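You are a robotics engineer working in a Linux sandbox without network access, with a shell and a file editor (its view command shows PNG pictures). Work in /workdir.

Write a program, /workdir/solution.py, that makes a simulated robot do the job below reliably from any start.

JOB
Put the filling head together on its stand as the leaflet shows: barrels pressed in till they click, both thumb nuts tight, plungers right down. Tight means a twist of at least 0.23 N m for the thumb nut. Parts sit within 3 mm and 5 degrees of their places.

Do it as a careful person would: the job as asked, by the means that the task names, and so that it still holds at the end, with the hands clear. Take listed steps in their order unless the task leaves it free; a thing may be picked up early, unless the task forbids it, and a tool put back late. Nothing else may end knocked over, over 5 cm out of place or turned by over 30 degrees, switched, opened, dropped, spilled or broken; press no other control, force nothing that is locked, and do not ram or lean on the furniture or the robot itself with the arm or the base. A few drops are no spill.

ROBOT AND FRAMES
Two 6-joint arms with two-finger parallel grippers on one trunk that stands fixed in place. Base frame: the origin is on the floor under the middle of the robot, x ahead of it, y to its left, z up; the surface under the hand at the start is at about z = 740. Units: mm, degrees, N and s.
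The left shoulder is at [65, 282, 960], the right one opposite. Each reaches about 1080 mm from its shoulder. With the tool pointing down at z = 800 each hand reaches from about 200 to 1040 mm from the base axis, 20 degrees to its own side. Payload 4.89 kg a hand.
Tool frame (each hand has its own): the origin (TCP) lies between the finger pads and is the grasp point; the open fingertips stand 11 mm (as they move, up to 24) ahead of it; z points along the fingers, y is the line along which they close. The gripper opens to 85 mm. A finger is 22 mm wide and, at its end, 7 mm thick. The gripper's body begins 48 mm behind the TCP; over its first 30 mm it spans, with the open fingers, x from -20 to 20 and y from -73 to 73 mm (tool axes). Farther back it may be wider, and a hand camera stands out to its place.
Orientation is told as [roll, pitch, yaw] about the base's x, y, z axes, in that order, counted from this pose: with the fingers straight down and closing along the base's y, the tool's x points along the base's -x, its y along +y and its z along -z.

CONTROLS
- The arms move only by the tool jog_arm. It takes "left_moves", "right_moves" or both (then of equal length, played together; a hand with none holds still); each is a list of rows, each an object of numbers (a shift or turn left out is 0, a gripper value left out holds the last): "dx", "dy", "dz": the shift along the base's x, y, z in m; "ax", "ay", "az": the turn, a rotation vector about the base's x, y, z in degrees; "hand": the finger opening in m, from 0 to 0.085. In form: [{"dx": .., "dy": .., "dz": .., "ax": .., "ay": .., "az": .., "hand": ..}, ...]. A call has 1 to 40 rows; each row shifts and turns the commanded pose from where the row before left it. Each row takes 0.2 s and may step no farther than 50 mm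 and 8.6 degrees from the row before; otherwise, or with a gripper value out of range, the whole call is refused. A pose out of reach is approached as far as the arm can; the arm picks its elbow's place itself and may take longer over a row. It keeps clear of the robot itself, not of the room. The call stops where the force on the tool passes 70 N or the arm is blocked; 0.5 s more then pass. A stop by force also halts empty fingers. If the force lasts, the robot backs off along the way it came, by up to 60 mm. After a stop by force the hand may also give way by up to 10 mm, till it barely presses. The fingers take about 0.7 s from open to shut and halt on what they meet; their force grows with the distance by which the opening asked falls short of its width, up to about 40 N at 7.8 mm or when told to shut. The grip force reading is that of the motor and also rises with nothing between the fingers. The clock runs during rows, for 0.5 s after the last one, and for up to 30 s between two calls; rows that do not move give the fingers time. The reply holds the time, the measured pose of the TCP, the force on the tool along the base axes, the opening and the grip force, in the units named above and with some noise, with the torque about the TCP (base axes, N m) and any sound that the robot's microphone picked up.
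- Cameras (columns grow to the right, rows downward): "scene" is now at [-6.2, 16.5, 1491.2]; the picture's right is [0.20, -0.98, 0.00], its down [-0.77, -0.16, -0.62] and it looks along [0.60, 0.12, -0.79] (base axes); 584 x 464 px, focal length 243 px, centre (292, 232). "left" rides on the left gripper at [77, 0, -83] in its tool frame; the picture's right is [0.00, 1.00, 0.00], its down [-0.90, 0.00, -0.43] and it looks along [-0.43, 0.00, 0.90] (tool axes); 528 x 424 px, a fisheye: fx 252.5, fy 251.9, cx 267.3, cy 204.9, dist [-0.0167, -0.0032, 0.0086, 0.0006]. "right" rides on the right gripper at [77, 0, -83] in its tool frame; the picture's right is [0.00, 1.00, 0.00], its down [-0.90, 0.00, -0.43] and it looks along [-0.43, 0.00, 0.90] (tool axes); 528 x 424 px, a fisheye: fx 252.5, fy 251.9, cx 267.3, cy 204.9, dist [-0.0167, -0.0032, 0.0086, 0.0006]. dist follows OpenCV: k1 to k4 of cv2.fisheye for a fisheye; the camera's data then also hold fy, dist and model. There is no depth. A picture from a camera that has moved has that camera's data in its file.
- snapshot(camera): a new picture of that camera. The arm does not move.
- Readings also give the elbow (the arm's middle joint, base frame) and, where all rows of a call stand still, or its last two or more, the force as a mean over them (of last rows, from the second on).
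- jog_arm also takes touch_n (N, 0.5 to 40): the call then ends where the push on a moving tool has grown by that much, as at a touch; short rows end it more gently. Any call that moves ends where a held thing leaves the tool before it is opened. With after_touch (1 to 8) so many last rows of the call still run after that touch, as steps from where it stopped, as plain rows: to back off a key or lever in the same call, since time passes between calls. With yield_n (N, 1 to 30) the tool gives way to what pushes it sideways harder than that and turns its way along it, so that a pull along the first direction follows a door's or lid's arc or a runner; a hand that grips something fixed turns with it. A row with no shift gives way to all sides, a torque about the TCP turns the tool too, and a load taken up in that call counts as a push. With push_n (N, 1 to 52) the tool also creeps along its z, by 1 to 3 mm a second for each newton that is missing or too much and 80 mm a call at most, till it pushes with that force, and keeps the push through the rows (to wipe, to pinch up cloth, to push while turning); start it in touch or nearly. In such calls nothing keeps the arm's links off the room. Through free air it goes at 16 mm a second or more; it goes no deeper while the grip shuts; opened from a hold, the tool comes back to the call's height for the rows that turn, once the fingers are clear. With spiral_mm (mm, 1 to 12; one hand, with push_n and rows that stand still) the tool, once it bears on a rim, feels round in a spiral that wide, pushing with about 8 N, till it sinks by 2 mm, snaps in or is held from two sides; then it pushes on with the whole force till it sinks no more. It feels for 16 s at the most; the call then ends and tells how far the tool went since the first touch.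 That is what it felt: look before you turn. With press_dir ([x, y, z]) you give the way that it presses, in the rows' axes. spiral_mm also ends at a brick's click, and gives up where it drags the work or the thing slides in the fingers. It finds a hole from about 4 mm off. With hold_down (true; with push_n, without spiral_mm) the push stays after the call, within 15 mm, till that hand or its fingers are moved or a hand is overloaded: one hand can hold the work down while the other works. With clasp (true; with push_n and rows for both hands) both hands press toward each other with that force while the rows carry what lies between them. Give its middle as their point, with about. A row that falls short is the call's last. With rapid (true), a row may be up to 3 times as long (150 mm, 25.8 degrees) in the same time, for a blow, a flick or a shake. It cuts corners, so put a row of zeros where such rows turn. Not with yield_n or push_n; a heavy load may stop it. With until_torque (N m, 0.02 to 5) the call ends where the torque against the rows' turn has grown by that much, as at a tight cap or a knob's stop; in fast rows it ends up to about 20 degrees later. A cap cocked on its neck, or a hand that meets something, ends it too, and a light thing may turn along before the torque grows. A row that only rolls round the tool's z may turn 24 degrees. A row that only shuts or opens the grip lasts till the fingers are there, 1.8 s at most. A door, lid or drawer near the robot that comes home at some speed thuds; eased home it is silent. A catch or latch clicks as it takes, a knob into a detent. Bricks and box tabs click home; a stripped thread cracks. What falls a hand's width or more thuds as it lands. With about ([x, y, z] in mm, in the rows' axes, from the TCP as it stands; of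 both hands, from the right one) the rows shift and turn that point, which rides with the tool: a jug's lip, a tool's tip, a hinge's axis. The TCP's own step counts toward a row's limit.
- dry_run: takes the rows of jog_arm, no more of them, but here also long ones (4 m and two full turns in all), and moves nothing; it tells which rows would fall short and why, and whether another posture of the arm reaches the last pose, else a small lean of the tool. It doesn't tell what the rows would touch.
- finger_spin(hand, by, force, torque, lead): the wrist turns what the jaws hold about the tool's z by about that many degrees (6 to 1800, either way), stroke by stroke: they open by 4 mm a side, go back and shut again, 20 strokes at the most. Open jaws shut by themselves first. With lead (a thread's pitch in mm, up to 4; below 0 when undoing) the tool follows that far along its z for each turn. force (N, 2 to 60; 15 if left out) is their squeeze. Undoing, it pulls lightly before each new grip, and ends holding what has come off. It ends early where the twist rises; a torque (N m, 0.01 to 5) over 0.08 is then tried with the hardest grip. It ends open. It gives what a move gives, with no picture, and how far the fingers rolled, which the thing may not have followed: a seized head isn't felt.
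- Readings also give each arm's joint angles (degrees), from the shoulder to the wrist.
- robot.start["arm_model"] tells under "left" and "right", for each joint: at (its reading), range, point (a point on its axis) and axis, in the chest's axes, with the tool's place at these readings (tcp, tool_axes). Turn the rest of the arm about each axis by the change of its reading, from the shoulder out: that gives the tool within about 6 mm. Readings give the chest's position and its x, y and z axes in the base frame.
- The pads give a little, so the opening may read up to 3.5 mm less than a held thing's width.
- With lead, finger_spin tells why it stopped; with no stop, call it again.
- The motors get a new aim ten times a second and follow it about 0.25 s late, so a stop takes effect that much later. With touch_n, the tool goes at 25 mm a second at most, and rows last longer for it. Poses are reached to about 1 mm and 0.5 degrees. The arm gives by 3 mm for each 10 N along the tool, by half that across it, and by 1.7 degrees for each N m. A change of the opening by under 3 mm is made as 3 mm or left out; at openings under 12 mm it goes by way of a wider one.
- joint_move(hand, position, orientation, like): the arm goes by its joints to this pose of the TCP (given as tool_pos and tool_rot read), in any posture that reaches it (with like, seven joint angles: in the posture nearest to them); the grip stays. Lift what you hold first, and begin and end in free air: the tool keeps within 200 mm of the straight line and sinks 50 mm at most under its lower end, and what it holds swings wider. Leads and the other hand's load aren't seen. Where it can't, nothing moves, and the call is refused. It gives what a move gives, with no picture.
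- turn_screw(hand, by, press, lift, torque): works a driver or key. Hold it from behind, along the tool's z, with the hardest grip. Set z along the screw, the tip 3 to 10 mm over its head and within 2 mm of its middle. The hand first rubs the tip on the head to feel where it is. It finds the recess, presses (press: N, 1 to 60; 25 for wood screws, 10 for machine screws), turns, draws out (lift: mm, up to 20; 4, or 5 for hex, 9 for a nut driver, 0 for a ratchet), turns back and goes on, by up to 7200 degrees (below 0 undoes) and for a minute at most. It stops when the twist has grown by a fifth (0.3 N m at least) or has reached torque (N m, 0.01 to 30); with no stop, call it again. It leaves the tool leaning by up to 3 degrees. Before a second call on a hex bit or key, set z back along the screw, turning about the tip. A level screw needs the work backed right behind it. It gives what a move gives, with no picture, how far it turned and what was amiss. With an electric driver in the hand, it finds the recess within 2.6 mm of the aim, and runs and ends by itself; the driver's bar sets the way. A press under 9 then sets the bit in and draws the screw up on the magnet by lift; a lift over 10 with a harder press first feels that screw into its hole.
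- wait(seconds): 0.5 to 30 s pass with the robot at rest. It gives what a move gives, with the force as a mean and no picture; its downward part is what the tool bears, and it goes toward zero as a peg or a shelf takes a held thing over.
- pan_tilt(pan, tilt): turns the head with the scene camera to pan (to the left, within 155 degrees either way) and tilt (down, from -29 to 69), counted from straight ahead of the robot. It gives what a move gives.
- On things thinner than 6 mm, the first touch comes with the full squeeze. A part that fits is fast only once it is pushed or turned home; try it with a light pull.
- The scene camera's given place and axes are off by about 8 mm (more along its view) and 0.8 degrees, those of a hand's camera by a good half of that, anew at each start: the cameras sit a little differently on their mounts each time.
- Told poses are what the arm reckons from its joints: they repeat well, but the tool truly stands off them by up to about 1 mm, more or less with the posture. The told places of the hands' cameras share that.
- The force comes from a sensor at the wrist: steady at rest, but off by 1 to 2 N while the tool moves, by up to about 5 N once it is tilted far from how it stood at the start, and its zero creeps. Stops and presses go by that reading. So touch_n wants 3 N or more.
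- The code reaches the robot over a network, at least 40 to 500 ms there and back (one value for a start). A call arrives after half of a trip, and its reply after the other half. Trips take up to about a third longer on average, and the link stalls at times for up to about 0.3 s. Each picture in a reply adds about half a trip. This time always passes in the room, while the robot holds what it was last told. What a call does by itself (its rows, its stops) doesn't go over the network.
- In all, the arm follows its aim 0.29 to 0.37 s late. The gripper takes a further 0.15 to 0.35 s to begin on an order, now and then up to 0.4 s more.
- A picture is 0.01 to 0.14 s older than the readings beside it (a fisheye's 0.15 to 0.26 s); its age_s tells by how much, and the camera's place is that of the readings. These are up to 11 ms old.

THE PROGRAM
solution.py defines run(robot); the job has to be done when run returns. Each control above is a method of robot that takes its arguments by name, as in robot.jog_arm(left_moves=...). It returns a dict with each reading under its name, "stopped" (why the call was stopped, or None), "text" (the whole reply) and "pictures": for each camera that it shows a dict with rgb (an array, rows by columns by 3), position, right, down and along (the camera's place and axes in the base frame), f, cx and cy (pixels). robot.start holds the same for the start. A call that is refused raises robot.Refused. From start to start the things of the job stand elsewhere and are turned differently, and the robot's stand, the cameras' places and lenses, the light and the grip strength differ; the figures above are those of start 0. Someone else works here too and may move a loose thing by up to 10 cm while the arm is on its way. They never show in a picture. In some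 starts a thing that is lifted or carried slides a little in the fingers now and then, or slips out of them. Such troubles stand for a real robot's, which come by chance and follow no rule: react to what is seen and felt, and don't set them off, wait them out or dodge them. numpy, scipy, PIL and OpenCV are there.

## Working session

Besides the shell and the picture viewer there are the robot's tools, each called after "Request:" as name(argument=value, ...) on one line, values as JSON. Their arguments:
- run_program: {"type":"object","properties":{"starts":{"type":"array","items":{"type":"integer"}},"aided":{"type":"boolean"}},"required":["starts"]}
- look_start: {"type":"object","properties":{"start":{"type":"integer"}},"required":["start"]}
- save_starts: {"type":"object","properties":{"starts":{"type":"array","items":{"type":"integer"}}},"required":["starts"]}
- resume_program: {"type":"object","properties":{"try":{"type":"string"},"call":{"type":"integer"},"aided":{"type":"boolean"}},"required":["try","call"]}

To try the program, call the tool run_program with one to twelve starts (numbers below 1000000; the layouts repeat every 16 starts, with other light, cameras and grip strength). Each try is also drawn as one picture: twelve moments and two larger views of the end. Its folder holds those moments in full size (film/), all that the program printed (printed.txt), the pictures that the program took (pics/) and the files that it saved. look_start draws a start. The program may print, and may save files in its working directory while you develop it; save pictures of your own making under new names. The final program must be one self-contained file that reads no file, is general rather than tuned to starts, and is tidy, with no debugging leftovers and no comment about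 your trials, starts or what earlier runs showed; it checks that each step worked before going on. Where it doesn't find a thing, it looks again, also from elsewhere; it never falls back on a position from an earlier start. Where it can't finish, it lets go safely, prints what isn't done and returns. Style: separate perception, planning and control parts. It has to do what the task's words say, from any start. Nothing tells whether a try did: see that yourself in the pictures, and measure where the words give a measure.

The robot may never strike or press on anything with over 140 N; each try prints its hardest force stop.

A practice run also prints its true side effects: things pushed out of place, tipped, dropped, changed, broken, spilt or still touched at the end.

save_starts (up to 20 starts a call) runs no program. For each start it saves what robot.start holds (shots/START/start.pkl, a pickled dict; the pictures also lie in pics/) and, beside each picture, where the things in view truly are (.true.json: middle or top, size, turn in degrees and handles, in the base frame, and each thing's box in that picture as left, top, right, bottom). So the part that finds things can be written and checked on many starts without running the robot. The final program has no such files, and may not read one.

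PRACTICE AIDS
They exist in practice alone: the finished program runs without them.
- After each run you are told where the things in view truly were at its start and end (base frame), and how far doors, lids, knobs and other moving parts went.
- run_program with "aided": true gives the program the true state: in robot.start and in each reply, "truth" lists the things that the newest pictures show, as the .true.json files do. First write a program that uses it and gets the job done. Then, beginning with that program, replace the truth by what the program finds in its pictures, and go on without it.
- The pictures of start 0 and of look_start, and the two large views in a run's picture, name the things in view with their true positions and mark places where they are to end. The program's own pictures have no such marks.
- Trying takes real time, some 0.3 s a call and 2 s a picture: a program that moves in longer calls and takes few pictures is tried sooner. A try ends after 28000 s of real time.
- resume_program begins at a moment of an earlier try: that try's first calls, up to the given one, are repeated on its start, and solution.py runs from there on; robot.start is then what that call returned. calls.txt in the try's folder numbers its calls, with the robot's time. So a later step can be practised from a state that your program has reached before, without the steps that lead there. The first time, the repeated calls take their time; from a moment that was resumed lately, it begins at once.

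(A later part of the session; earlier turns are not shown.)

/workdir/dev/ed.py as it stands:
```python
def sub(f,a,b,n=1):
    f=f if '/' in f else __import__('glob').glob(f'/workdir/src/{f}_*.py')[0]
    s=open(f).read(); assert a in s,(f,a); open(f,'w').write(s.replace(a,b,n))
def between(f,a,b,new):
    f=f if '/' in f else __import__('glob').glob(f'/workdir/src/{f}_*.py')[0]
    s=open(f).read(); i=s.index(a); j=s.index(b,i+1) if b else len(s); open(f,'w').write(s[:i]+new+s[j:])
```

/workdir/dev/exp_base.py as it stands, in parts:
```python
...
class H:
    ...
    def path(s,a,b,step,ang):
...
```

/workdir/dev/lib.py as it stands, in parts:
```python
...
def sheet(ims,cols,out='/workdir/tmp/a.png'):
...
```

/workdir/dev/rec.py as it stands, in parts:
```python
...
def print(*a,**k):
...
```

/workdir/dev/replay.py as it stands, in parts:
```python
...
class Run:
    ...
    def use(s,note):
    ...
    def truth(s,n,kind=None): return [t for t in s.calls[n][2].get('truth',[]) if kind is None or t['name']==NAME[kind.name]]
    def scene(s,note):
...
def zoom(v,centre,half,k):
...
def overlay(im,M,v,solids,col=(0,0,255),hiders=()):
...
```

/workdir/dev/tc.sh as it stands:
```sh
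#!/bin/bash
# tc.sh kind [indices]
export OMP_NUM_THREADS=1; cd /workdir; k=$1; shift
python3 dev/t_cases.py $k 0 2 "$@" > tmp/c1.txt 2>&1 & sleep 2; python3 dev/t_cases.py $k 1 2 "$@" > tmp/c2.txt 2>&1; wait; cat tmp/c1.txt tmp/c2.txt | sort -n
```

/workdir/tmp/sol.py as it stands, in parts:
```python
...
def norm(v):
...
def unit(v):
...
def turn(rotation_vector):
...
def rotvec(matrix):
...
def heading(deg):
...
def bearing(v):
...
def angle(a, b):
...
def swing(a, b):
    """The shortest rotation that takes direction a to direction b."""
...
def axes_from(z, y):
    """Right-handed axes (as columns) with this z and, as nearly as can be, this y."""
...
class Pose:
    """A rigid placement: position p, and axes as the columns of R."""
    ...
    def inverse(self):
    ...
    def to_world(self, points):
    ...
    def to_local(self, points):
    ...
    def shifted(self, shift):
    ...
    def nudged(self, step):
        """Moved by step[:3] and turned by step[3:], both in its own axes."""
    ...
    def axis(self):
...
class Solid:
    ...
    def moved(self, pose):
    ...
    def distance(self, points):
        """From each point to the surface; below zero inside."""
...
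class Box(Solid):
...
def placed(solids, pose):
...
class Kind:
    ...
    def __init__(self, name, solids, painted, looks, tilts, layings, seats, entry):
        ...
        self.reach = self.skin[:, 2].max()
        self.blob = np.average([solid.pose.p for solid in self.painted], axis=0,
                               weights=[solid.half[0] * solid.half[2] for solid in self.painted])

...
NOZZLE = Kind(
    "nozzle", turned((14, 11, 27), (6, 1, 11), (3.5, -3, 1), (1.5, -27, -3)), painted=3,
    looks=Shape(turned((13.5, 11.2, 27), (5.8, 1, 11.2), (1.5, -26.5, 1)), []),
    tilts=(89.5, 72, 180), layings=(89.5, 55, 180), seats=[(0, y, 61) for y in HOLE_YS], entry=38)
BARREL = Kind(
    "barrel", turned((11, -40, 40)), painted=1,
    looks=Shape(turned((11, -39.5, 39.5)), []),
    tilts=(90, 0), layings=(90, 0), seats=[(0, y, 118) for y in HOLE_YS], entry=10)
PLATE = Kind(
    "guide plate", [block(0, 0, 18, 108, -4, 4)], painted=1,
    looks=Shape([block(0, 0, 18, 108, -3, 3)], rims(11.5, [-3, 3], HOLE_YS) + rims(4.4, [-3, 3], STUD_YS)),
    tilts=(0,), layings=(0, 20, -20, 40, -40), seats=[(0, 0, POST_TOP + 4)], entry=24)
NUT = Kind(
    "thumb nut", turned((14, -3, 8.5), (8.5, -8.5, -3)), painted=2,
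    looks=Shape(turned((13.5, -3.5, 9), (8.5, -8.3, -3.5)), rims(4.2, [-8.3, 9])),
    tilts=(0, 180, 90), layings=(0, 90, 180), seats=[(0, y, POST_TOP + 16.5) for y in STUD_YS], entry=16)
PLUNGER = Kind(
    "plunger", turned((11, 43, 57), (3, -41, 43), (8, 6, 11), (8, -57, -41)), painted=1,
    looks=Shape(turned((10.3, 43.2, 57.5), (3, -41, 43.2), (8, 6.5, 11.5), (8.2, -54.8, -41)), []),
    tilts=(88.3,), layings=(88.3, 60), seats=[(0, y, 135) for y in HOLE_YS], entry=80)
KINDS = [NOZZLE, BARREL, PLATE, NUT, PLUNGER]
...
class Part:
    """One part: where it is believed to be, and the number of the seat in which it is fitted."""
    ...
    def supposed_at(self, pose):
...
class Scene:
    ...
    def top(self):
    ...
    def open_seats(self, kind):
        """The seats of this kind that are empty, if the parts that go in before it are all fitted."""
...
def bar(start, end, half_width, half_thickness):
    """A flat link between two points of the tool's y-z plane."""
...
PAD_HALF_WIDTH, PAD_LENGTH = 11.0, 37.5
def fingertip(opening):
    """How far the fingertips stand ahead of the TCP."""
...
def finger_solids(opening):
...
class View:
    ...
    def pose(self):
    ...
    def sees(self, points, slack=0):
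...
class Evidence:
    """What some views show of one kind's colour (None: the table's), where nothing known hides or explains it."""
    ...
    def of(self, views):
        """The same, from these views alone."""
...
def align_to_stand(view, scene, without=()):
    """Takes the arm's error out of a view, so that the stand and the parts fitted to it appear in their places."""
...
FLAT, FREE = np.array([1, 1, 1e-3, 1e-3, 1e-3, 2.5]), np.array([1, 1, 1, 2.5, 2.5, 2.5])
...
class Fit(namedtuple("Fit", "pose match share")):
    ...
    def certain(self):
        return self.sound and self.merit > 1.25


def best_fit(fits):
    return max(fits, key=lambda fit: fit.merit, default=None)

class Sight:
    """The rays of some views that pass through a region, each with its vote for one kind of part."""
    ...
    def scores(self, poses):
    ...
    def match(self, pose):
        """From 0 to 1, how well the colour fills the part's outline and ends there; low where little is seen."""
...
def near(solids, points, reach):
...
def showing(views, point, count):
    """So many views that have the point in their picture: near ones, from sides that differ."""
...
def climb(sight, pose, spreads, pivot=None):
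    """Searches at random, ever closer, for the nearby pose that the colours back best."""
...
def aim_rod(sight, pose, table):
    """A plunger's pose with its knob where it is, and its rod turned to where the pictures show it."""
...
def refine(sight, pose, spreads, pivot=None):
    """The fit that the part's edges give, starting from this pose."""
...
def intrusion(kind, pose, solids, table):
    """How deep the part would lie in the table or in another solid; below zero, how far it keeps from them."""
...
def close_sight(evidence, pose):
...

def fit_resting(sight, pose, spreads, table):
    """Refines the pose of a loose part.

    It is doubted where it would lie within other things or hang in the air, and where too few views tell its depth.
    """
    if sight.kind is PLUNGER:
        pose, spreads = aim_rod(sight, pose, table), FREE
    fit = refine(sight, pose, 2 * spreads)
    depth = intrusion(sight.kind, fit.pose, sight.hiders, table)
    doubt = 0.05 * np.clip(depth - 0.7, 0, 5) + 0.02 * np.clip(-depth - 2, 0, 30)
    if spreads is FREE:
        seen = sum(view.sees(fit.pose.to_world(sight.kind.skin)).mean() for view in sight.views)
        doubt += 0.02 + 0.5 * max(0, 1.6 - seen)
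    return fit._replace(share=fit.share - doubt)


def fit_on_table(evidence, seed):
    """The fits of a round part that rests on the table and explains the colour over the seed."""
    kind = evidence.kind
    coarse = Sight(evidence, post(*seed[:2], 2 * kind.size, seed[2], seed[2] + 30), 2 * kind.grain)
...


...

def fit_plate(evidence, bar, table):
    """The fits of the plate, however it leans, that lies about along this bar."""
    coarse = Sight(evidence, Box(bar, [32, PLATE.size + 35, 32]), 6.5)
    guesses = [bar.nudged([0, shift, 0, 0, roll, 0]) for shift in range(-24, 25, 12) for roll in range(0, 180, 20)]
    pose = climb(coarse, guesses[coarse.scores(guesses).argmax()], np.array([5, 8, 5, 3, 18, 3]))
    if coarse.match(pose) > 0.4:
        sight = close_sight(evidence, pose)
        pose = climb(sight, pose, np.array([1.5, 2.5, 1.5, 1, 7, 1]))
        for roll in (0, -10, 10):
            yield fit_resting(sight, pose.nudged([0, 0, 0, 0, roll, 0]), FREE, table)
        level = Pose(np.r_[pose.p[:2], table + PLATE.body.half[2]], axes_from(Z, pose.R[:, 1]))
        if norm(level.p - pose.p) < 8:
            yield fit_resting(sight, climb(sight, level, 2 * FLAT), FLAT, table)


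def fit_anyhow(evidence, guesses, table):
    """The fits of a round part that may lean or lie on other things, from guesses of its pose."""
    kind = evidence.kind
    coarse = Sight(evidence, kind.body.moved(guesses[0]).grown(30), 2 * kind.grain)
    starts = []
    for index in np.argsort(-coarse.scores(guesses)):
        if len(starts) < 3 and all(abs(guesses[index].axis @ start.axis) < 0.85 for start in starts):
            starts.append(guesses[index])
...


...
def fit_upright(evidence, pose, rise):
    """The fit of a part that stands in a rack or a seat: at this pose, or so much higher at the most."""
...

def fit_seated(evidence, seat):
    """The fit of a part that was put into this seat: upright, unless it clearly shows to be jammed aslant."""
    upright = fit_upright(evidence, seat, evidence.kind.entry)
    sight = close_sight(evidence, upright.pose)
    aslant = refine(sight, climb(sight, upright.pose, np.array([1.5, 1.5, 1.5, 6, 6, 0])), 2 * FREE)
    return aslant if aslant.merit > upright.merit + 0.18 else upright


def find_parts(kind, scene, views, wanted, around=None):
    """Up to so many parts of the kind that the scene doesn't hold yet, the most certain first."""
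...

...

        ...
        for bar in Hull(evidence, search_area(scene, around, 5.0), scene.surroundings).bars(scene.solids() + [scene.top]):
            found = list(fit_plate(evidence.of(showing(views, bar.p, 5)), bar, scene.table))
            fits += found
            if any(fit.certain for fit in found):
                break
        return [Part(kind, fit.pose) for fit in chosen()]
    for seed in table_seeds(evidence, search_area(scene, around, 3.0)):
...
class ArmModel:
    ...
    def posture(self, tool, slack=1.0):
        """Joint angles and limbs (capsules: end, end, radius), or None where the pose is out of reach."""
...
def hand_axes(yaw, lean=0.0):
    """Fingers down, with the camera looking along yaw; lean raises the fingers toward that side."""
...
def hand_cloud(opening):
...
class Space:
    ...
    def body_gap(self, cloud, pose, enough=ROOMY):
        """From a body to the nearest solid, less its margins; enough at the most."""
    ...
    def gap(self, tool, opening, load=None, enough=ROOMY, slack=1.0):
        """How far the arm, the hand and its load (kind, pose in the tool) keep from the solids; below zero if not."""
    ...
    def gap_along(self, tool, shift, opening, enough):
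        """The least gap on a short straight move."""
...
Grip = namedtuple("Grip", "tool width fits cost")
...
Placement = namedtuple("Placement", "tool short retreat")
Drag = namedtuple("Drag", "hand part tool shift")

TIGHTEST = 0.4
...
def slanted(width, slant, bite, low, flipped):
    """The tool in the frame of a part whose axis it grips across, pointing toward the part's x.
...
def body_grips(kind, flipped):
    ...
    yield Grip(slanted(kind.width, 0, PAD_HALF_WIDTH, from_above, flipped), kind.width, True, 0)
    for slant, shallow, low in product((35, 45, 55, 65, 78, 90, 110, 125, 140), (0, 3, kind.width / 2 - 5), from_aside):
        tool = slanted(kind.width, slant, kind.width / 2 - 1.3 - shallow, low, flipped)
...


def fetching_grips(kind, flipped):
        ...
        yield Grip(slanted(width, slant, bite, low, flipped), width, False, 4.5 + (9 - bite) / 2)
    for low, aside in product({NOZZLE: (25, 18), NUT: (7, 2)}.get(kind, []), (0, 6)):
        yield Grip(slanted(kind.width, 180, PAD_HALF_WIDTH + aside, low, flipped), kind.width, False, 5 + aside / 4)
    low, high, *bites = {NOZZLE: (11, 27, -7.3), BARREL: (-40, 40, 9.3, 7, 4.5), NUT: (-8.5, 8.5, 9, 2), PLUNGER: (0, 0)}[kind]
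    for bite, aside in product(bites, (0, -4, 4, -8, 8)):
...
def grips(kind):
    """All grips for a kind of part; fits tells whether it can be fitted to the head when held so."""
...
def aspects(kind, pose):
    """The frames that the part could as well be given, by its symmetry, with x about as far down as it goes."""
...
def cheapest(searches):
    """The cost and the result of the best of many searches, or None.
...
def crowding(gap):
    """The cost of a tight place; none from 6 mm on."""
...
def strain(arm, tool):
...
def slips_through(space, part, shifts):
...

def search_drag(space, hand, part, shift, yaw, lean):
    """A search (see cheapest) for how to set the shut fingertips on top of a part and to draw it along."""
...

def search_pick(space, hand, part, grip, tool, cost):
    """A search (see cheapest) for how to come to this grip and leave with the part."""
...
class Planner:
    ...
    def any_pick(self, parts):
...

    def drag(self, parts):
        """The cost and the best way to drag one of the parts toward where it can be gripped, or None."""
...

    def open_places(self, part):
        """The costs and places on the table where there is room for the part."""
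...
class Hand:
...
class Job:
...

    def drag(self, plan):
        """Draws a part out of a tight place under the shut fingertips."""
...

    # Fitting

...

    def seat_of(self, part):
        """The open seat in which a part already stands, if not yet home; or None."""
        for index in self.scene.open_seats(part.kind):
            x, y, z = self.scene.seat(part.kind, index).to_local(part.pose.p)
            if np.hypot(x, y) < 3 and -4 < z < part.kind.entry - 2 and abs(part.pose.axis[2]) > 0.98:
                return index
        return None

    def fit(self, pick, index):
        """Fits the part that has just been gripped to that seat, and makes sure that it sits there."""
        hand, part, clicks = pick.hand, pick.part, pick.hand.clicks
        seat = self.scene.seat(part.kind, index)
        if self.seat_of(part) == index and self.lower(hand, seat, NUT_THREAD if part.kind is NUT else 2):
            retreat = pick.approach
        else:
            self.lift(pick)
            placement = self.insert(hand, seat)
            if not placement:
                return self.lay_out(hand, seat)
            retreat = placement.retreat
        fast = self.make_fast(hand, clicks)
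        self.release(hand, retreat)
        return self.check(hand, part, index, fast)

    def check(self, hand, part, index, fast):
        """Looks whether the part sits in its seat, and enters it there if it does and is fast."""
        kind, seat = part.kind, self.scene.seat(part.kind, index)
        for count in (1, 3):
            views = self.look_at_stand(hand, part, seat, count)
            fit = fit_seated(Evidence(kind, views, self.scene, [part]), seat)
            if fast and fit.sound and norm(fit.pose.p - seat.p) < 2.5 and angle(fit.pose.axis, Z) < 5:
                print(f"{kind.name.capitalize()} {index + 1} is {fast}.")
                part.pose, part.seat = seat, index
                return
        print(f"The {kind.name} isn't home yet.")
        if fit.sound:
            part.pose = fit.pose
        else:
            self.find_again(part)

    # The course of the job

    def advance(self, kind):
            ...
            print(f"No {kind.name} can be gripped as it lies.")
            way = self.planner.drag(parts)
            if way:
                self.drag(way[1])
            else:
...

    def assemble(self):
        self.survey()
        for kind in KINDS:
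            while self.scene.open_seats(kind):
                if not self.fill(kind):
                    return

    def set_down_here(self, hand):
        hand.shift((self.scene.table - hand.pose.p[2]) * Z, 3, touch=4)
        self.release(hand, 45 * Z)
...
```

```bash
cd /workdir && export OMP_NUM_THREADS=1 && cat > tmp/t76.py <<'E'
import sys; sys.path.insert(0,'/workdir/dev')
from replay import *
from collections import Counter
r=Run('016_start76')
nts=[x for x in r.notes if x[1]=='find_parts']; n=[x[0] for x in nts if x[0]>100][1]
nt=[x for x in nts if x[0]==n][0][2]; sc=r.scene(nt); r.use(nt)
sc.parts.append(Part(NOZZLE,sc.station*Pose([141,101,27],turn(180*X))))
part=sc.parts[-1]
class R: start=r.start
H=[Hand(R,h,dict(r.start)) for h in('left','right')]; P=Planner(sc,H)
for s in sc.surroundings: print(sc.station.to_local(s.pose.p),s.half,round(bearing(s.pose.R[:,1]),1),s.distance(part.pose.to_world(NOZZLE.skin)).min())
for s in sc.clutter: print('cl',sc.station.to_local(s.pose.p),s.half)
for h in H:
    sp=P.space(h,[part],parked=True); c=Counter(); best=[]
    for g in grips(NOZZLE):
        for f,spin in aspects(NOZZLE,part.pose):
            t=f*g.tool
            if t.axis[2]<-.42:
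                b=sp.body_gap(hand_cloud(round(g.width)),t,6); a=sp.gap(t,g.width,None,6); c[b>.4,a>.4,h.arm.posture(t) is not None]+=1
                best.append((round(b,1),round(a,1),round(angle(t.axis,-Z)),round(bearing(t.axis)),g.width))
    print(h.side,c,sorted(best)[::-1][:8])
print(P.any_pick([part]))
E
python3 tmp/t76.py; grep -n "next_pick\|!!!\|find_parts 3v" runs/016_start76/log.txt | sed -n 1,22p | cut -c1-150
```

```text
[426.  -0. 750.] [  50. 1500.  750.] 90.0 221.21269145782912
[207.16  25.66 132.5 ] [  1.   210.   141.01] 90.0 3.2592558833439464
[301.66  25.58 132.5 ] [  1.   210.   141.01] 90.0 175.5813656431145
[ 189.12 -604.61  132.5 ] [  1.   210.   141.01] 90.0 481.5568577456006
[ 283.62 -604.71  132.5 ] [  1.   210.   141.01] 90.0 511.17568026085314
cl [ -99.  -849.    42.5] [13.  19.  42.5]
cl [ -79.  -447.    42.5] [13.  17.  42.5]
cl [ -51.  -615.    42.5] [21.  61.  42.5]
cl [ -31.  -779.    42.5] [21.  53.  42.5]
cl [  13.  -437.    42.5] [17.  51.  42.5]
cl [  39.  -821.    42.5] [23.  59.  42.5]
cl [  37.  -735.    42.5] [21.  29.  42.5]
left Counter({(np.False_, False, True): 653, (np.False_, False, False): 340, (np.True_, False, True): 15}) [(np.float64(6.0), np.float64(-25.7), 60, -30, 12), (np.float64(6.0), np.float64(-27.2), 60, -30, 12), (np.float64(6.0), np.float64(-29.3), 60, -30, 12), (np.float64(6.0), np.float64(-44.1), 60, 60, 12), (np.float64(6.0), np.float64(-45.7), 60, 60, 12), (np.float64(6.0), np.float64(-48.0), 60, 60, 12), (np.float64(5.3), np.float64(-30.1), 60, -45, 12), (np.float64(4.8), np.float64(-30.3), 60, -45, 12)]
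right Counter({(np.False_, False, False): 681, (np.False_, False, True): 312, (np.True_, False, True): 9, (np.True_, False, False): 6}) [(np.float64(6.0), np.float64(-23.8), 60, -30, 12), (np.float64(6.0), np.float64(-24.3), 60, -30, 12), (np.float64(6.0), np.float64(-24.6), 60, -30, 12), (np.float64(6.0), np.float64(-52.7), 60, 60, 12), (np.float64(6.0), np.float64(-53.3), 60, 60, 12), (np.float64(6.0), np.float64(-55.9), 60, 60, 12), (np.float64(5.3), -inf, 60, -45, 12), (np.float64(4.8), -inf, 60, -45, 12)]
None
37:next_pick === nozzle left direct=True at[47 339 14] slant55 w28 c0.3 open44 lean35 camz-0.8 lift1 (0.6s)
58:!!! Nozzle 1 is set into the shelf.
59:next_pick === nozzle left direct=False at[88 119 14] slant90 w28 c2.7 open44 lean0 camz-1.0 lift1 (0.4s)
69:!!! Mishap: the nozzle slipped out of the left hand.
78:find_parts 3v nozzle [142 102 27]179 (2.0s)
80:next_pick === nozzle left direct=False at[-116 186 14] slant90 w16 c4.1 open32 lean1 camz0.0 lift1 (0.4s)
98:find_parts 3v nozzle [-208 199 14]89 (1.5s)
100:next_pick === nozzle left direct=True at[-208 199 14] slant55 w28 c0.3 open44 lean34 camz-0.8 lift1 (1.2s)
121:!!! Nozzle 2 is set into the shelf.
122:next_pick None (0.4s)
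123:!!! No nozzle can be gripped as it lies.
132:find_parts 3v nozzle [141 101 27]180 (1.6s)
134:next_pick None (0.4s)
135:!!! No nozzle can be gripped as it lies.
144:find_parts 3v nozzle [141 101 27]180 (1.9s)
146:next_pick None (0.4s)
147:!!! No nozzle can be gripped as it lies.
156:find_parts 3v nozzle [141 101 27]180 (1.6s)
158:next_pick None (0.4s)
159:!!! No nozzle can be gripped as it lies.
168:find_parts 3v nozzle [141 101 27]180 (2.0s)
170:next_pick None (0.4s)
```

```bash
cd /workdir && export OMP_NUM_THREADS=1 && PYTHONPATH=dev python3 - <<'E'
from ed import *
between('e','def fit_plate(','def fit_anyhow(','''def fit_plate(evidence, bar, table):
    """The fit of the plate, however it leans, that lies about along this bar; None if the colour doesn't."""
    coarse = Sight(evidence, Box(bar, [32, PLATE.size + 35, 32]), 6.5)
    guesses = [bar.nudged([0, shift, 0, 0, roll, 0]) for shift in range(-24, 25, 12) for roll in range(0, 180, 20)]
    pose = climb(coarse, guesses[coarse.scores(guesses).argmax()], np.array([5, 8, 5, 3, 18, 3]))
    if coarse.match(pose) < 0.5:
        return None
    sight = close_sight(evidence, pose)
    pose = climb(sight, pose, np.array([1.5, 2.5, 1.5, 1, 7, 1]))
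    fits = [fit_resting(sight, pose.nudged([0, 0, 0, 0, roll, 0]), FREE, table) for roll in (0, -10, 10)]
    level = Pose(np.r_[pose.p[:2], table + PLATE.body.half[2]], axes_from(Z, pose.R[:, 1]))
    if norm(level.p - pose.p) < 8:
        fits.append(fit_resting(sight, climb(sight, level, 2 * FLAT), FLAT, table))
    best = best_fit(fits)
    if 0.15 < best.share < 0.55:
        edges = [Pose(side * PLATE.width / 2 * X) for side in (-1, 1)]
        fits += [fit_resting(sight, best.pose * edge.nudged([0, 0, 0, 0, roll, 0]) * edge.inverse(), FREE, table)
                 for edge in edges for roll in (-14, -7, 7, 14)]
    return best_fit(fits)


''')
sub('e','''            found = list(fit_plate(evidence.of(showing(views, bar.p, 5)), bar, scene.table))
            fits += found
            if any(fit.certain for fit in found):
                break
''','''            fit = fit_plate(evidence.of(showing(views, bar.p, 5)), bar, scene.table)
            fits += [fit] if fit else []
            if fit and fit.certain:
                break
''')
between('e','def fit_resting(','def fit_on_table(','''def fit_resting(sight, pose, spreads, table):
    """Refines the pose of a loose part.

    It is doubted where it would lie within other things or hang in the air, and where too few views tell its depth.
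    Only the plate is heavy enough to push the tall parts aside.
    """
    if sight.kind is PLUNGER:
        pose, spreads = aim_rod(sight, pose, table), FREE
    fit = refine(sight, pose, 2 * spreads)
    firm = [solid for solid in sight.hiders if sight.kind is not PLATE or isinstance(solid, Box)]
    sunk, gap = intrusion(sight.kind, fit.pose, firm, table), -intrusion(sight.kind, fit.pose, sight.hiders, table)
    doubt = 0.05 * np.clip(sunk - 0.7, 0, 5) + 0.02 * np.clip(gap - 2, 0, 30)
    if spreads is FREE:
        seen = sum(view.sees(fit.pose.to_world(sight.kind.skin)).mean() for view in sight.views)
        doubt += 0.02 + 0.5 * max(0, 1.6 - seen)
    return fit._replace(share=fit.share - doubt)


''')
E
time timeout 570 dev/tc.sh guide $(cat tmp/plate_idx.txt)
```

```text
12 guide plate 22v 10s  err0.7 tilt1/0 m0.82 s0.63 
42 guide plate 3v 2s  err1.1 tilt55/56 m0.77 s0.51 
43 guide plate 3v 7s  err0.6 tilt30/32 m0.81 s0.44 
44 guide plate 17v 25s  err0.5 tilt30/32 m0.81 s0.43 | false m0.64 s-0.01 [-103. -112.    1.]
64 guide plate 3v 3s  err0.7 tilt2/0 m0.81 s0.63 
65 guide plate 3v 3s  err0.6 tilt1/0 m0.79 s0.60 
73 guide plate 3v 2s  err0.9 tilt0/0 m0.84 s0.66 
74 guide plate 17v 10s  err0.9 tilt0/0 m0.83 s0.65 
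78 guide plate 3v 2s  err0.6 tilt0/0 m0.85 s0.65 
79 guide plate 3v 2s  err0.6 tilt0/0 m0.84 s0.64 
83 guide plate 3v 3s  err0.4 tilt0/0 m0.83 s0.62 
84 guide plate 3v 3s  err0.9 tilt0/0 m0.83 s0.67 | false m0.68 s0.07 [-279.  244.   -8.]
86 guide plate 3v 2s  err0.7 tilt0/0 m0.83 s0.59 
104 guide plate 22v 12s  err0.5 tilt0/0 m0.80 s0.63 
130 guide plate 3v 3s  err0.8 tilt5/5 m0.86 s0.57 
131 guide plate 3v 3s  err0.8 tilt5/5 m0.85 s0.57 
132 guide plate 3v 3s  err0.6 tilt0/0 m0.82 s0.63 
133 guide plate 17v 11s  err0.8 tilt0/0 m0.80 s0.62 
134 guide plate 22v 12s  err0.7 tilt0/0 m0.76 s0.59 
144 guide plate 3v 4s  BAD err3.7 tilt16/29 m0.85 s0.46 
145 guide plate 3v 2s  err2.1 tilt89/90 m0.77 s0.61 
146 guide plate 17v 11s  err2.3 tilt89/90 m0.79 s0.53 
156 guide plate 3v 3s  err0.2 tilt0/0 m0.85 s0.52 
157 guide plate 3v 3s  err0.4 tilt0/0 m0.84 s0.57 
167 guide plate 3v 8s  err1.4 tilt68/67 m0.77 s0.48 | false m0.58 s-0.00 [ -2. -12.  28.]
168 guide plate 17v 24s  err0.8 tilt67/67 m0.78 s0.45 | false m0.64 s-0.01 [-23.  -3.  72.]
169 guide plate 22v 18s  err0.9 tilt67/67 m0.75 s0.50 | false m0.52 s-0.14 [-7. -2. 22.]
188 guide plate 3v 4s  err1.3 tilt0/0 
195 guide plate 3v 2s  err2.0 tilt56/56 m0.76 s0.59 
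196 guide plate 17v 12s  err0.8 tilt56/56 m0.78 s0.49 
197 guide plate 20v 13s  err0.6 tilt56/56 m0.76 s0.50 
231 guide plate 3v 3s  err0.8 tilt1/0 m0.81 s0.59 
232 guide plate 3v 3s  err0.5 tilt1/0 m0.85 s0.58 
238 guide plate 3v 2s  err0.7 tilt2/2 m0.86 s0.56 
239 guide plate 3v 3s  err1.4 tilt1/0 m0.75 s0.55 
240 guide plate 3v 3s  err1.0 tilt0/0 m0.80 s0.53 
241 guide plate 3v 4s  err0.8 tilt1/0 m0.77 s0.55 
243 guide plate 22v 11s  err1.1 tilt0/0 m0.69 s0.58 
247 guide plate 3v 3s  err1.0 tilt0/0 m0.78 s0.64 
250 guide plate 3v 3s  err1.1 tilt0/0 m0.78 s0.58 
254 guide plate 3v 3s  err1.0 tilt0/0 m0.79 s0.65 
257 guide plate 3v 4s  err1.2 tilt0/0 m0.79 s0.65 
real	2m45.602s
user	4m23.624s
sys	0m9.638s
```

```bash
cd /workdir && export OMP_NUM_THREADS=1 && cat > tmp/t144.py <<'E'
import sys; sys.path.insert(0,'/workdir/dev')
from replay import *
C=pickle.load(open('/workdir/tmp/cases.pkl','rb')); c=C[144]; r=Run(c['run']); r.use(c['note']); sc=r.scene(c['note']); V=[r.view(x) for x in c['snaps']]; T=c['truth'][0]; ctr=np.array(T['centre'])
print([[(t['centre'],t['tilt']) for t in r.truth(s,PLATE)] for s in c['snaps']])
ev=Evidence(PLATE,V,sc); ims=[]
for roll in(29,-29,16,-16):
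    pose=Pose(ctr,turn(roll*Y)); f=fit_resting(close_sight(ev,pose),pose,FREE,sc.table); print(roll,f.match,f.share,f.pose.p-ctr,rotvec(f.pose.R))
    if roll in(29,16):
        for v in V:
            im,M=zoom(v,ctr,130,2); overlay(im,M,v,placed(PLATE.looks.solids+PLATE.looks.holes,f.pose)); ims.append(im)
sheet(ims,3,'/workdir/tmp/vp.png')
E
python3 tmp/t144.py
```

```text
[[([641.0, 30.0, 752.0], 29)], [([641.0, 30.0, 752.0], 29)], [([641.0, 30.0, 752.0], 29)]]
29 0.8680754035670958 0.5326382744152162 [-0.4   0.03  0.09] [-0.03 27.29  0.02]
-29 0.7256495355373662 0.17906859263007646 [0.98 0.01 0.07] [  0.06 -29.37   0.1 ]
16 0.8260623012096397 0.3790825167571649 [-0.38  0.24 -0.53] [-0.15 12.51  0.12]
-16 0.7394728545169232 0.2926250382327757 [ 0.97 -0.12 -0.34] [ -0.31 -18.14  -0.03]
```

View /workdir/tmp/vp.png

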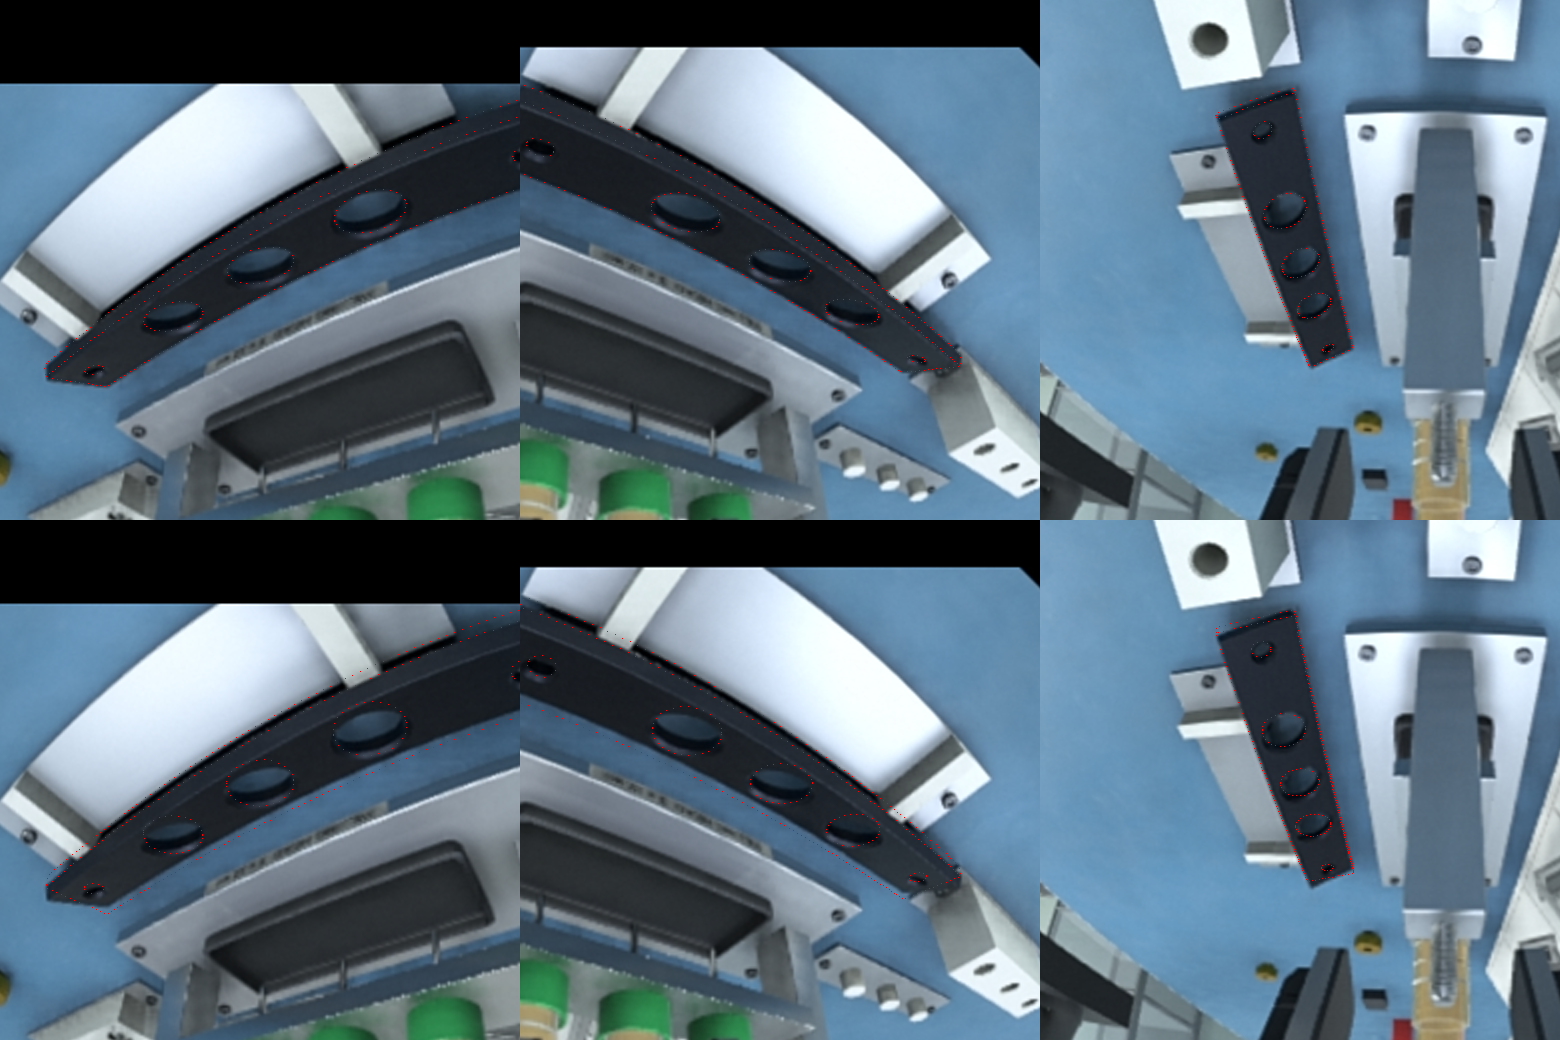

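```bash
cd /workdir && export OMP_NUM_THREADS=1 && PYTHONPATH=dev python3 - <<'E'
from ed import *
between('e','''    best = best_fit(fits)
    if 0.15''','def fit_anyhow(','''    for step in np.random.default_rng(5).normal(0, [1.5, 2, 2, 0.5, 9, 0.5], (24, 6)):
        if 0.15 < best_fit(fits).share < 0.52:
            fits.append(fit_resting(sight, best_fit(fits).pose.nudged(step), FREE, table))
    return best_fit(fits)


''')
# B: aslant parts
sub('b','''        self.blob = np.average(''','''        self.foot = min(solid.pose.p[2] - solid.half[2] for solid in self.painted) * Z
        self.blob = np.average(''')
between('e','def fit_seated(','def find_parts(','''def fit_seated(evidence, seat):
    """The fit of a part that was put into this seat: upright, unless it clearly shows to be jammed aslant."""
    upright = fit_upright(evidence, seat, evidence.kind.entry)
    sight, foot = close_sight(evidence, upright.pose), Pose(upright.pose.to_world(evidence.kind.foot))
    aslant = refine(sight, climb(sight, upright.pose, np.array([1.5, 1.5, 1.5, 7, 7, 0]), foot), 2 * FREE)
    return aslant if aslant.merit > upright.merit + 0.18 else upright


''')
# E: leaning grips
sub('m','product((35, 45, 55,','product((20, 35, 45, 55,')
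between('m','    for low, aside in product({NOZZLE: (25, 18)','    low, high, *bites','''    for top, slant, aside in product({NOZZLE: (25, 18), NUT: (7, 2)}.get(kind, []), (180, 162, 145), (0, 5)):
        low = top - 2 * PAD_HALF_WIDTH * np.sin(np.radians(slant))
        yield Grip(slanted(kind.width, slant, PAD_HALF_WIDTH - aside, low, flipped), kind.width, False, 5 + aside / 4)
''')
# D: side push
sub('m','Drag = namedtuple("Drag", "hand part tool shift")','Push = namedtuple("Push", "hand part tool shift")')
between('m','def search_drag(','def search_pick(','''def search_push(space, hand, part, shift, yaw, lean, depth):
    """A search (see cheapest) for how to push a part with the shut fingertips, which reach so far below its top."""
    cost = abs(lean) / 10 + 4 / depth
    yield cost, None
    axes, ahead, skin = hand_axes(yaw, lean), unit(shift), part.pose.to_world(part.kind.skin)
    middle = np.r_[part.pose.to_world(part.kind.blob)[:2], skin[:, 2].max() - depth]
    tool = Pose(middle - axes @ [np.sign(lean) * PAD_HALF_WIDTH, 0, fingertip(0)], axes)
    fingers = finger_solids(0)
    behind = next((way for way in range(12, 160, 3) if not near(fingers, tool.to_local(skin + way * ahead), 3)), 160)
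    tool, stroke, gap = tool.shifted(-behind * ahead), shift + 4 * ahead, 6
    for start, way in ((tool, stroke), (tool.shifted(-Z), 45 * Z), (tool.shifted(stroke), 45 * Z)):
        gap = space.gap_along(start, way, 0, gap)
        if gap < TIGHTEST:
            return
    yield cost + crowding(gap) + strain(space.arm, tool), Push(hand, part, tool, stroke)


''')
between('m','    def drag(self, parts):','    def open_places(','''    def push(self, parts):
        """The cost and the best way to push one of the parts to where it can be gripped, or None."""
        def search(part, shift):
            cost, spaces = norm(shift) / 10, [self.space(hand, [part], parked=True) for hand in self.hands]
            yield cost, None
            if slips_through(spaces[0], part, np.outer(np.linspace(0.1, 1, 10), shift)):
                best = cheapest(search_push(space, hand, part, shift, bearing(shift) + yaw, lean, depth)
                                for space, hand in zip(spaces, self.hands) for yaw in range(0, 360, 90)
                                for lean in (0, -15, 15, -30, 30, -45) for depth in (20, 12, 6, 4))
                with part.supposed_at(part.pose.shifted(shift)):
                    after = best and self.any_pick([part])
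                if after:
                    yield cost + best[0] + after[0] / 2, best[1]

        return cheapest(search(part, reach * heading(yaw))
                        for part in parts for reach in (20, 40, 70) for yaw in range(0, 360, 30))

''')
between('o','    def drag(self, plan):','    # Fitting','''    def push(self, plan):
        """Pushes a part out of a tight place with the shut fingertips."""
        hand, tool = plan.hand, plan.tool
        self.travel(hand, tool.shifted(40 * Z), 0, [tool, tool.shifted(plan.shift)])
        if hand.feel((tool.shifted(8 * Z), 4), (tool, 1.6)) < 3:
            hand.shift(plan.shift, 3, touch=10)
            hand.shift(-2 * unit(plan.shift))
        hand.shift(45 * Z, touch=15)
        self.find_again(plan.part)

''')
sub('o','''            way = self.planner.drag(parts)
            if way:
                self.drag(way[1])''','''            way = self.planner.push(parts)
            if way:
                self.push(way[1])''')
between('o','    def seat_of(self, part):','    # The course of the job','''    def seat_of(self, part):
        """The open seat in which a part already stands, if aslant or not yet home; or None."""
        kind = part.kind
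        foot = part.pose.to_world(kind.foot * np.sign(part.pose.axis[2])) - kind.foot
        for index in self.scene.open_seats(kind):
            x, y, z = self.scene.seat(kind, index).to_local(foot)
            if np.hypot(x, y) < 5 and -4 < z < kind.entry - 2 and abs(part.pose.axis[2]) > 0.94:
                return index
        return None

    def straighten(self, hand, seat):
        """Swings a gripped part that stands in its seat upright; True if it gets there."""
        pose = hand.part.pose
        upright = Pose(np.r_[seat.p[:2], pose.p[2]], swing(np.sign(pose.axis[2]) * pose.axis, Z) @ pose.R)
        return hand.feel((upright * hand.held.inverse(), 1.5), touch=15) < 3

    def fit(self, pick, index):
        """Fits the part that has just been gripped to that seat, and makes sure that it sits there."""
        hand, part, clicks = pick.hand, pick.part, pick.hand.clicks
        seat = self.scene.seat(part.kind, index)
        if (self.seat_of(part) == index and self.straighten(hand, seat)
                and self.lower(hand, seat, NUT_THREAD if part.kind is NUT else 2)):
            retreat = pick.approach
        else:
            self.lift(pick)
            placement = self.insert(hand, seat)
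            if not placement:
                self.lay_out(hand, seat)
                return self.inspect_under(part.kind, index)
            retreat = placement.retreat
        fast = self.make_fast(hand, clicks)
        self.release(hand, retreat)
        return self.check(hand, part, index, fast)

    def check(self, hand, part, index, fast):
        """Looks whether the part sits in its seat, and enters it there if it does and is fast."""
        kind, seat = part.kind, self.scene.seat(part.kind, index)
        for count in (1, 3):
            views = self.look_at_stand(hand, part, seat, count)
            fit = fit_seated(Evidence(kind, views, self.scene, [part]), seat)
            if fast and fit.sits_in(seat):
                print(f"{kind.name.capitalize()} {index + 1} is {fast}.")
                part.pose, part.seat = seat, index
                return
        print(f"The {kind.name} isn't home yet.")
        self.unseat(part, fit)

    def unseat(self, part, fit):
        part.seat = None
        if fit.sound:
            part.pose = fit.pose
        else:
            self.find_again(part)

    def inspect_under(self, kind, index):
        """Looks whether what a barrel or the plate has to go onto has been knocked out of true."""
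        under = [part for part in self.scene.parts if part.seat is not None
                 and (kind, part.kind) in ((PLATE, BARREL), (BARREL, NOZZLE)) and (kind is PLATE or part.seat == index)]
        if under:
            marks = np.vstack([part.kind.body.moved(part.pose).skin(15) for part in under])
            views = [align_to_stand(view, self.scene, under) for view in self.look_round(self.hands, marks, [], 3, under)]
            for part in under:
                fit = fit_seated(Evidence(part.kind, views, self.scene, [part]), part.pose)
                if not fit.sits_in(part.pose):
                    print(f"{part.kind.name.capitalize()} {part.seat + 1} no longer sits right.")
                    self.unseat(part, fit)

''')
sub('e','''        return self.sound and self.merit > 1.25
''','''        return self.sound and self.merit > 1.25

    def sits_in(self, seat):
        return self.sound and norm(self.pose.p - seat.p) < 2.5 and angle(self.pose.axis, Z) < 5
''')
between('o','    def assemble(self):','    def set_down_here(','''    def assemble(self):
        """Fills the seats in their order, going back to those whose parts have come out of true."""
        self.survey()
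        for _ in range(2 * sum(len(kind.seats) for kind in KINDS)):
            kind = next((kind for kind in KINDS if self.scene.open_seats(kind)), None)
            if not kind or not self.fill(kind):
                return

''')
E
time timeout 570 dev/tc.sh guide 42 43 144 145 167 195 157 168; python3 tmp/t76.py | tail -3 | cut -c1-300; cat dev/t_seat.py
```

```text
42 guide plate 3v 3s  err1.1 tilt56/56 m0.77 s0.54 
43 guide plate 3v 12s  err0.6 tilt30/32 m0.81 s0.44 
144 guide plate 3v 5s  err0.4 tilt27/29 m0.87 s0.53 
145 guide plate 3v 3s  err2.1 tilt89/90 m0.77 s0.61 
157 guide plate 3v 2s  err0.8 tilt0/0 m0.84 s0.56 
167 guide plate 3v 8s  err1.3 tilt68/67 m0.77 s0.48 
168 guide plate 17v 32s  err0.8 tilt67/67 m0.78 s0.45 | false m0.64 s-0.01 [-23.  -3.  72.]
195 guide plate 3v 2s  err2.0 tilt56/56 m0.76 s0.59 
left Counter({(np.False_, False, True): 953, (np.False_, False, False): 410, (np.True_, False, True): 17, (np.True_, np.True_, True): 10, (np.True_, False, False): 2}) [(np.float64(6.0), np.float64(-25.7), 60, -30, 12), (np.float64(6.0), np.float64(-27.2), 60, -30, 12), (np.float64(6.0), np.float64(
right Counter({(np.False_, False, False): 930, (np.False_, False, True): 433, (np.True_, False, True): 17, (np.True_, False, False): 9, (np.True_, np.True_, True): 3}) [(np.float64(6.0), np.float64(-23.8), 60, -30, 12), (np.float64(6.0), np.float64(-24.3), 60, -30, 12), (np.float64(6.0), np.float64(
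(np.float64(10.23809809294418), Pick(hand=<sol.Hand object at 0x7fafaa5557f0>, part=<sol.Part object at 0x7fafbe55b6b0>, grip=Grip(tool=<sol.Pose object at 0x7fafa79c2f30>, width=np.float64(28.0), fits=False, cost=6.25), tool=<sol.Pose object at 0x7fafa6488050>, opening=np.float64(34.0), approach=ar
"""replays the checks of fitted parts, with a leaning fit beside the upright one"""
from replay import *
import re
for name in sys.argv[1:]:
    r=Run(name); log=[l for l in open(f'/workdir/runs/{name}/log.txt') if l.startswith('fit_upright')]
    for (n,what,note),line in zip([x for x in r.notes if x[1]=='fit_upright'],log):
        nv=int(line.split()[1][0]); kind=[k for k in KINDS if line.split('v ',1)[1].startswith(k.name)][0]
        r.use(note); sc=r.scene(note); res=Pose(*note['result'])
        part=min([p for p in sc.parts if p.kind is kind],key=lambda p:norm(p.pose.p-res.p))
        seat=min([sc.seat(kind,i) for i in range(len(kind.seats))],key=lambda s:norm(s.p-res.p))
        r._v={}; views=[align_to_stand(r.view(k),sc,[part]) for k in r.snaps(0,n)[-nv:]]
        ev=Evidence(kind,views,sc,[part]); t=time.process_time(); f=fit_upright(ev,seat,kind.entry)
        sight=close_sight(ev,f.pose); g=refine(sight,climb(sight,f.pose,np.array([1.5,1.5,1.5,6,6,0])),2*FREE)
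        print(name[-7:],kind.name[-6:],nv,f'up m{f.match:.2f} s{f.share:.2f} d{norm(f.pose.p-seat.p):.1f} a{angle(f.pose.axis,Z):.1f} | lean m{g.match:.2f} s{g.share:.2f} d{norm(g.pose.p-seat.p):.1f} a{angle(g.pose.axis,Z):.1f} gain {g.merit-f.merit:.2f}',line.split('tilt')[1].split()[0])
real	0m42.546s
user	1m9.426s
sys	0m1.867s
```

```bash
cd /workdir && export OMP_NUM_THREADS=1 && cat > tmp/tk.py <<'E'
import sys; sys.path.insert(0,'/workdir/dev')
from replay import *
C=pickle.load(open('/workdir/tmp/cases.pkl','rb'))
for i in map(int,sys.argv[1:]):
    c=C[i]; r=Run(c['run']); r.use(c['note']); sc=r.scene(c['note']); V=[r.view(x) for x in c['snaps']]
    sc.parts+=find_parts(PLATE,sc,V,1,np.array(c['truth'][0]['centre'])); under=[p for p in sc.parts if p.kind is BARREL]
    V=[align_to_stand(v,sc,under) for v in V]; T=[t for s in c['snaps'] for t in r.truth(s,BARREL)]
    for p in under:
        f=fit_seated(Evidence(BARREL,V,sc,[p]),p.pose); t=min(T,key=lambda t:norm(p.pose.p-t['centre']))
        print(i,p.seat,f'm{f.match:.2f} s{f.share:.2f}',f.sits_in(p.pose),(f.pose.p-p.pose.p).round(1),round(angle(f.pose.axis,Z),1),'err',(f.pose.p-t['centre']).round(1),t['tilt'])
E
python3 tmp/tk.py 42 167 195 144 > tmp/c1.txt & sleep 2;  python3 tmp/tk.py 238 239 240 241 247; wait; cat tmp/c1.txt
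```

```text
238 2 m0.68 s0.54 False [-4.5  7.  -2.7] 10.7 err [ 0.5 -1.  -6.5] 10
238 0 m0.82 s0.59 True [-0.4 -0.1  1. ] 0.4 err [-0.4 -0.1  0.2] 0
238 1 m0.79 s0.70 False [-1.1 -0.4 10.1] 0.2 err [-1.1 -0.3  9.3] 180
239 2 m0.78 s0.65 False [-3.2  7.5  2.2] 8.5 err [ 1.8  0.5 -1.6] 10
239 0 m0.85 s0.60 True [-0.5 -0.1  0. ] 0.8 err [-0.5 -0.  -0.7] 0
239 1 m0.87 s0.65 False [-0.6  0.9  9.5] 0.2 err [-0.6  0.9  8.7] 180
240 2 m0.88 s0.30 True [-0.6 -0.2  0. ] 0.3 err [ 4.3 -7.2 -3.8] 10
240 0 m0.72 s0.46 False [-0.3  0.6  9.4] 0.6 err [-0.4  0.6  8.7] 0
240 1 m0.78 s0.65 False [-0.6  0.7  9.5] 0.5 err [-0.6  0.7  8.7] 180
241 2 m0.56 s0.44 False [-4.4  6.5 -1.2] 7.3 err [ 0.6 -0.4 -5. ] 10
241 0 m0.40 s0.51 False [-0.8  0.3  0.8] 0.9 err [-0.9  0.4 -0. ] 0
241 1 m0.76 s0.61 True [-0.6  0.3  1.1] 1.0 err [-0.6  0.4  0.3] 180
247 2 m0.83 s0.65 False [-4.1  6.1  3.1] 10.8 err [ 0.9 -0.8 -0.7] 10
247 0 m0.82 s0.59 True [-0.2 -0.2  0.4] 0.2 err [-0.3 -0.1 -0.4] 0
247 1 m0.75 s0.74 True [-0.2 -0.1  0.4] 0.3 err [-0.2 -0.1 -0.4] 180
42 0 m0.91 s0.68 True [1.  0.  0.4] 1.5 err [ 0.1 -0.6  0.5] 1
42 1 m0.41 s0.47 False [ 5.5 -5.8 -2.5] 11.2 err [ 2.5  3.5 -4.5] 170
42 2 m0.79 s0.63 True [-0.1  0.2  0.3] 0.4 err [-0.1  0.5  0.4] 180
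167 2 m0.80 s0.58 True [-0.6  0.1  0.5] 0.6 err [-0.6  0.6  0.3] 180
167 1 m0.86 s0.64 False [-2.4 -7.8 10.1] 9.0 err [-0.4 -0.4  8.9] 8
167 0 m0.85 s0.67 False [12.5 -2.1 -3.3] 17.8 err [-0.5 -0.6 -5.5] 166
195 1 m0.77 s0.44 False [ 9.6 -1.6 -3.6] 10.9 err [ 6.8  7.4 -5.9] 170
195 0 m0.89 s0.56 True [-0.9  0.   0.2] 0.8 err [-0.7  0.1 -0. ] 180
195 2 m0.84 s0.38 True [-0.2 -0.3  0.1] 0.4 err [-0.1 -0.2 -0.2] 180
144 1 m0.82 s0.73 True [-0.1 -0.7  1.1] 0.2 err [-0.7 -0.6  0.4] 0
144 0 m0.90 s0.58 True [0.1 0.1 0.4] 0.3 err [-0.5  0.2 -0.3] 0
144 2 m0.61 s0.61 True [0.  0.6 0.5] 0.6 err [-0.6  0.7 -0.3] 0
```

```bash
cd /workdir && export OMP_NUM_THREADS=1 && PYTHONPATH=dev python3 - <<'E'
from ed import *
sub('e','''def fit_seated(evidence, seat):
    """The fit of a part that was put into this seat: upright, unless it clearly shows to be jammed aslant."""
    upright = fit_upright(evidence, seat, evidence.kind.entry)''','''def fit_seated(evidence, seat, rise):
    """The fit of a part in this seat, or so much higher at the most: upright, unless it clearly shows to be aslant."""
    upright = fit_upright(evidence, seat, rise)''')
sub('o','''fit_seated(Evidence(kind, views, self.scene, [part]), seat)''','''fit_seated(Evidence(kind, views, self.scene, [part]), seat, kind.entry)''')
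sub('o','''[part]), part.pose)
                if not fit.sits_in(part.pose):''','''[part]), part.pose, 0)
                if not fit.plausible or angle(fit.pose.axis, Z) > 4:''')
sub('o','''            if fast and fit.sits_in(seat):''','''            if fast and fit.sound and norm(fit.pose.p - seat.p) < 2.5 and angle(fit.pose.axis, Z) < 5:''')
sub('e','''
    def sits_in(self, seat):
        return self.sound and norm(self.pose.p - seat.p) < 2.5 and angle(self.pose.axis, Z) < 5
''','')
sub('o','''        part.seat = None
        if fit.sound:''','''        part.seat = None
        if fit.plausible:''')
E
sed -i 's/\[p\]),p.pose); t=/[p]),p.pose,0); t=/; s/f.sits_in(p.pose)/f.plausible and angle(f.pose.axis,Z)<4/' tmp/tk.py
python3 tmp/tk.py 42 167 195 144 > tmp/c1.txt & sleep 2;  python3 tmp/tk.py 238 239 240 241 247; wait; cat tmp/c1.txt
```

```text
238 2 m0.68 s0.54 False [-4.5  7.  -2.7] 10.7 err [ 0.5 -1.  -6.5] 10
238 0 m0.88 s0.59 True [-0.4 -0.1  1. ] 0.4 err [-0.4 -0.1  0.2] 0
238 1 m0.79 s0.63 True [-1.  -0.4  1.6] 0.1 err [-1.  -0.3  0.8] 180
239 2 m0.78 s0.65 False [-3.2  7.5  2.2] 8.5 err [ 1.8  0.5 -1.6] 10
239 0 m0.87 s0.60 True [-0.5 -0.1  0. ] 0.8 err [-0.5 -0.  -0.7] 0
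239 1 m0.87 s0.60 True [-0.6  0.8 -0. ] 0.2 err [-0.6  0.8 -0.8] 180
240 2 m0.83 s0.30 True [-0.6 -0.2  0. ] 0.3 err [ 4.3 -7.2 -3.8] 10
240 0 m0.70 s0.44 True [-0.4  0.4  0. ] 0.5 err [-0.5  0.4 -0.8] 0
240 1 m0.80 s0.61 True [-0.7  0.5  0. ] 0.2 err [-0.7  0.6 -0.8] 180
241 2 m0.56 s0.44 False [-4.4  6.5 -1.2] 7.3 err [ 0.6 -0.4 -5. ] 10
241 0 m0.40 s0.51 True [-0.8  0.3  0.8] 0.9 err [-0.9  0.4 -0. ] 0
241 1 m0.76 s0.61 True [-0.6  0.3  1.1] 1.0 err [-0.6  0.4  0.3] 180
247 2 m0.83 s0.65 False [-4.1  6.1  3.1] 10.8 err [ 0.9 -0.8 -0.7] 10
247 0 m0.82 s0.59 True [-0.2 -0.2  0.4] 0.2 err [-0.3 -0.1 -0.4] 0
247 1 m0.78 s0.74 True [-0.2 -0.1  0.4] 0.3 err [-0.2 -0.1 -0.4] 180
42 0 m0.91 s0.68 True [1.  0.  0.4] 1.5 err [ 0.1 -0.6  0.5] 1
42 1 m0.41 s0.47 False [ 5.5 -5.8 -2.5] 11.2 err [ 2.5  3.5 -4.5] 170
42 2 m0.76 s0.63 True [-0.1  0.2  0.3] 0.4 err [-0.1  0.5  0.4] 180
167 2 m0.82 s0.58 True [-0.6  0.1  0.5] 0.6 err [-0.6  0.6  0.3] 180
167 1 m0.84 s0.62 False [-2.  -5.8 -1.3] 9.6 err [ 0.1  1.6 -2.5] 8
167 0 m0.85 s0.67 False [12.5 -2.1 -3.3] 17.8 err [-0.5 -0.6 -5.5] 166
195 1 m0.77 s0.44 False [ 9.6 -1.6 -3.6] 10.9 err [ 6.8  7.4 -5.9] 170
195 0 m0.88 s0.56 True [-0.9  0.   0.2] 0.8 err [-0.7  0.1 -0. ] 180
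195 2 m0.85 s0.38 True [-0.2 -0.3  0.1] 0.4 err [-0.1 -0.2 -0.2] 180
144 1 m0.82 s0.73 True [-0.1 -0.7  1.1] 0.2 err [-0.7 -0.6  0.4] 0
144 0 m0.89 s0.58 True [0.1 0.1 0.4] 0.3 err [-0.5  0.2 -0.3] 0
144 2 m0.71 s0.61 True [0.  0.6 0.5] 0.6 err [-0.6  0.7 -0.3] 0
```

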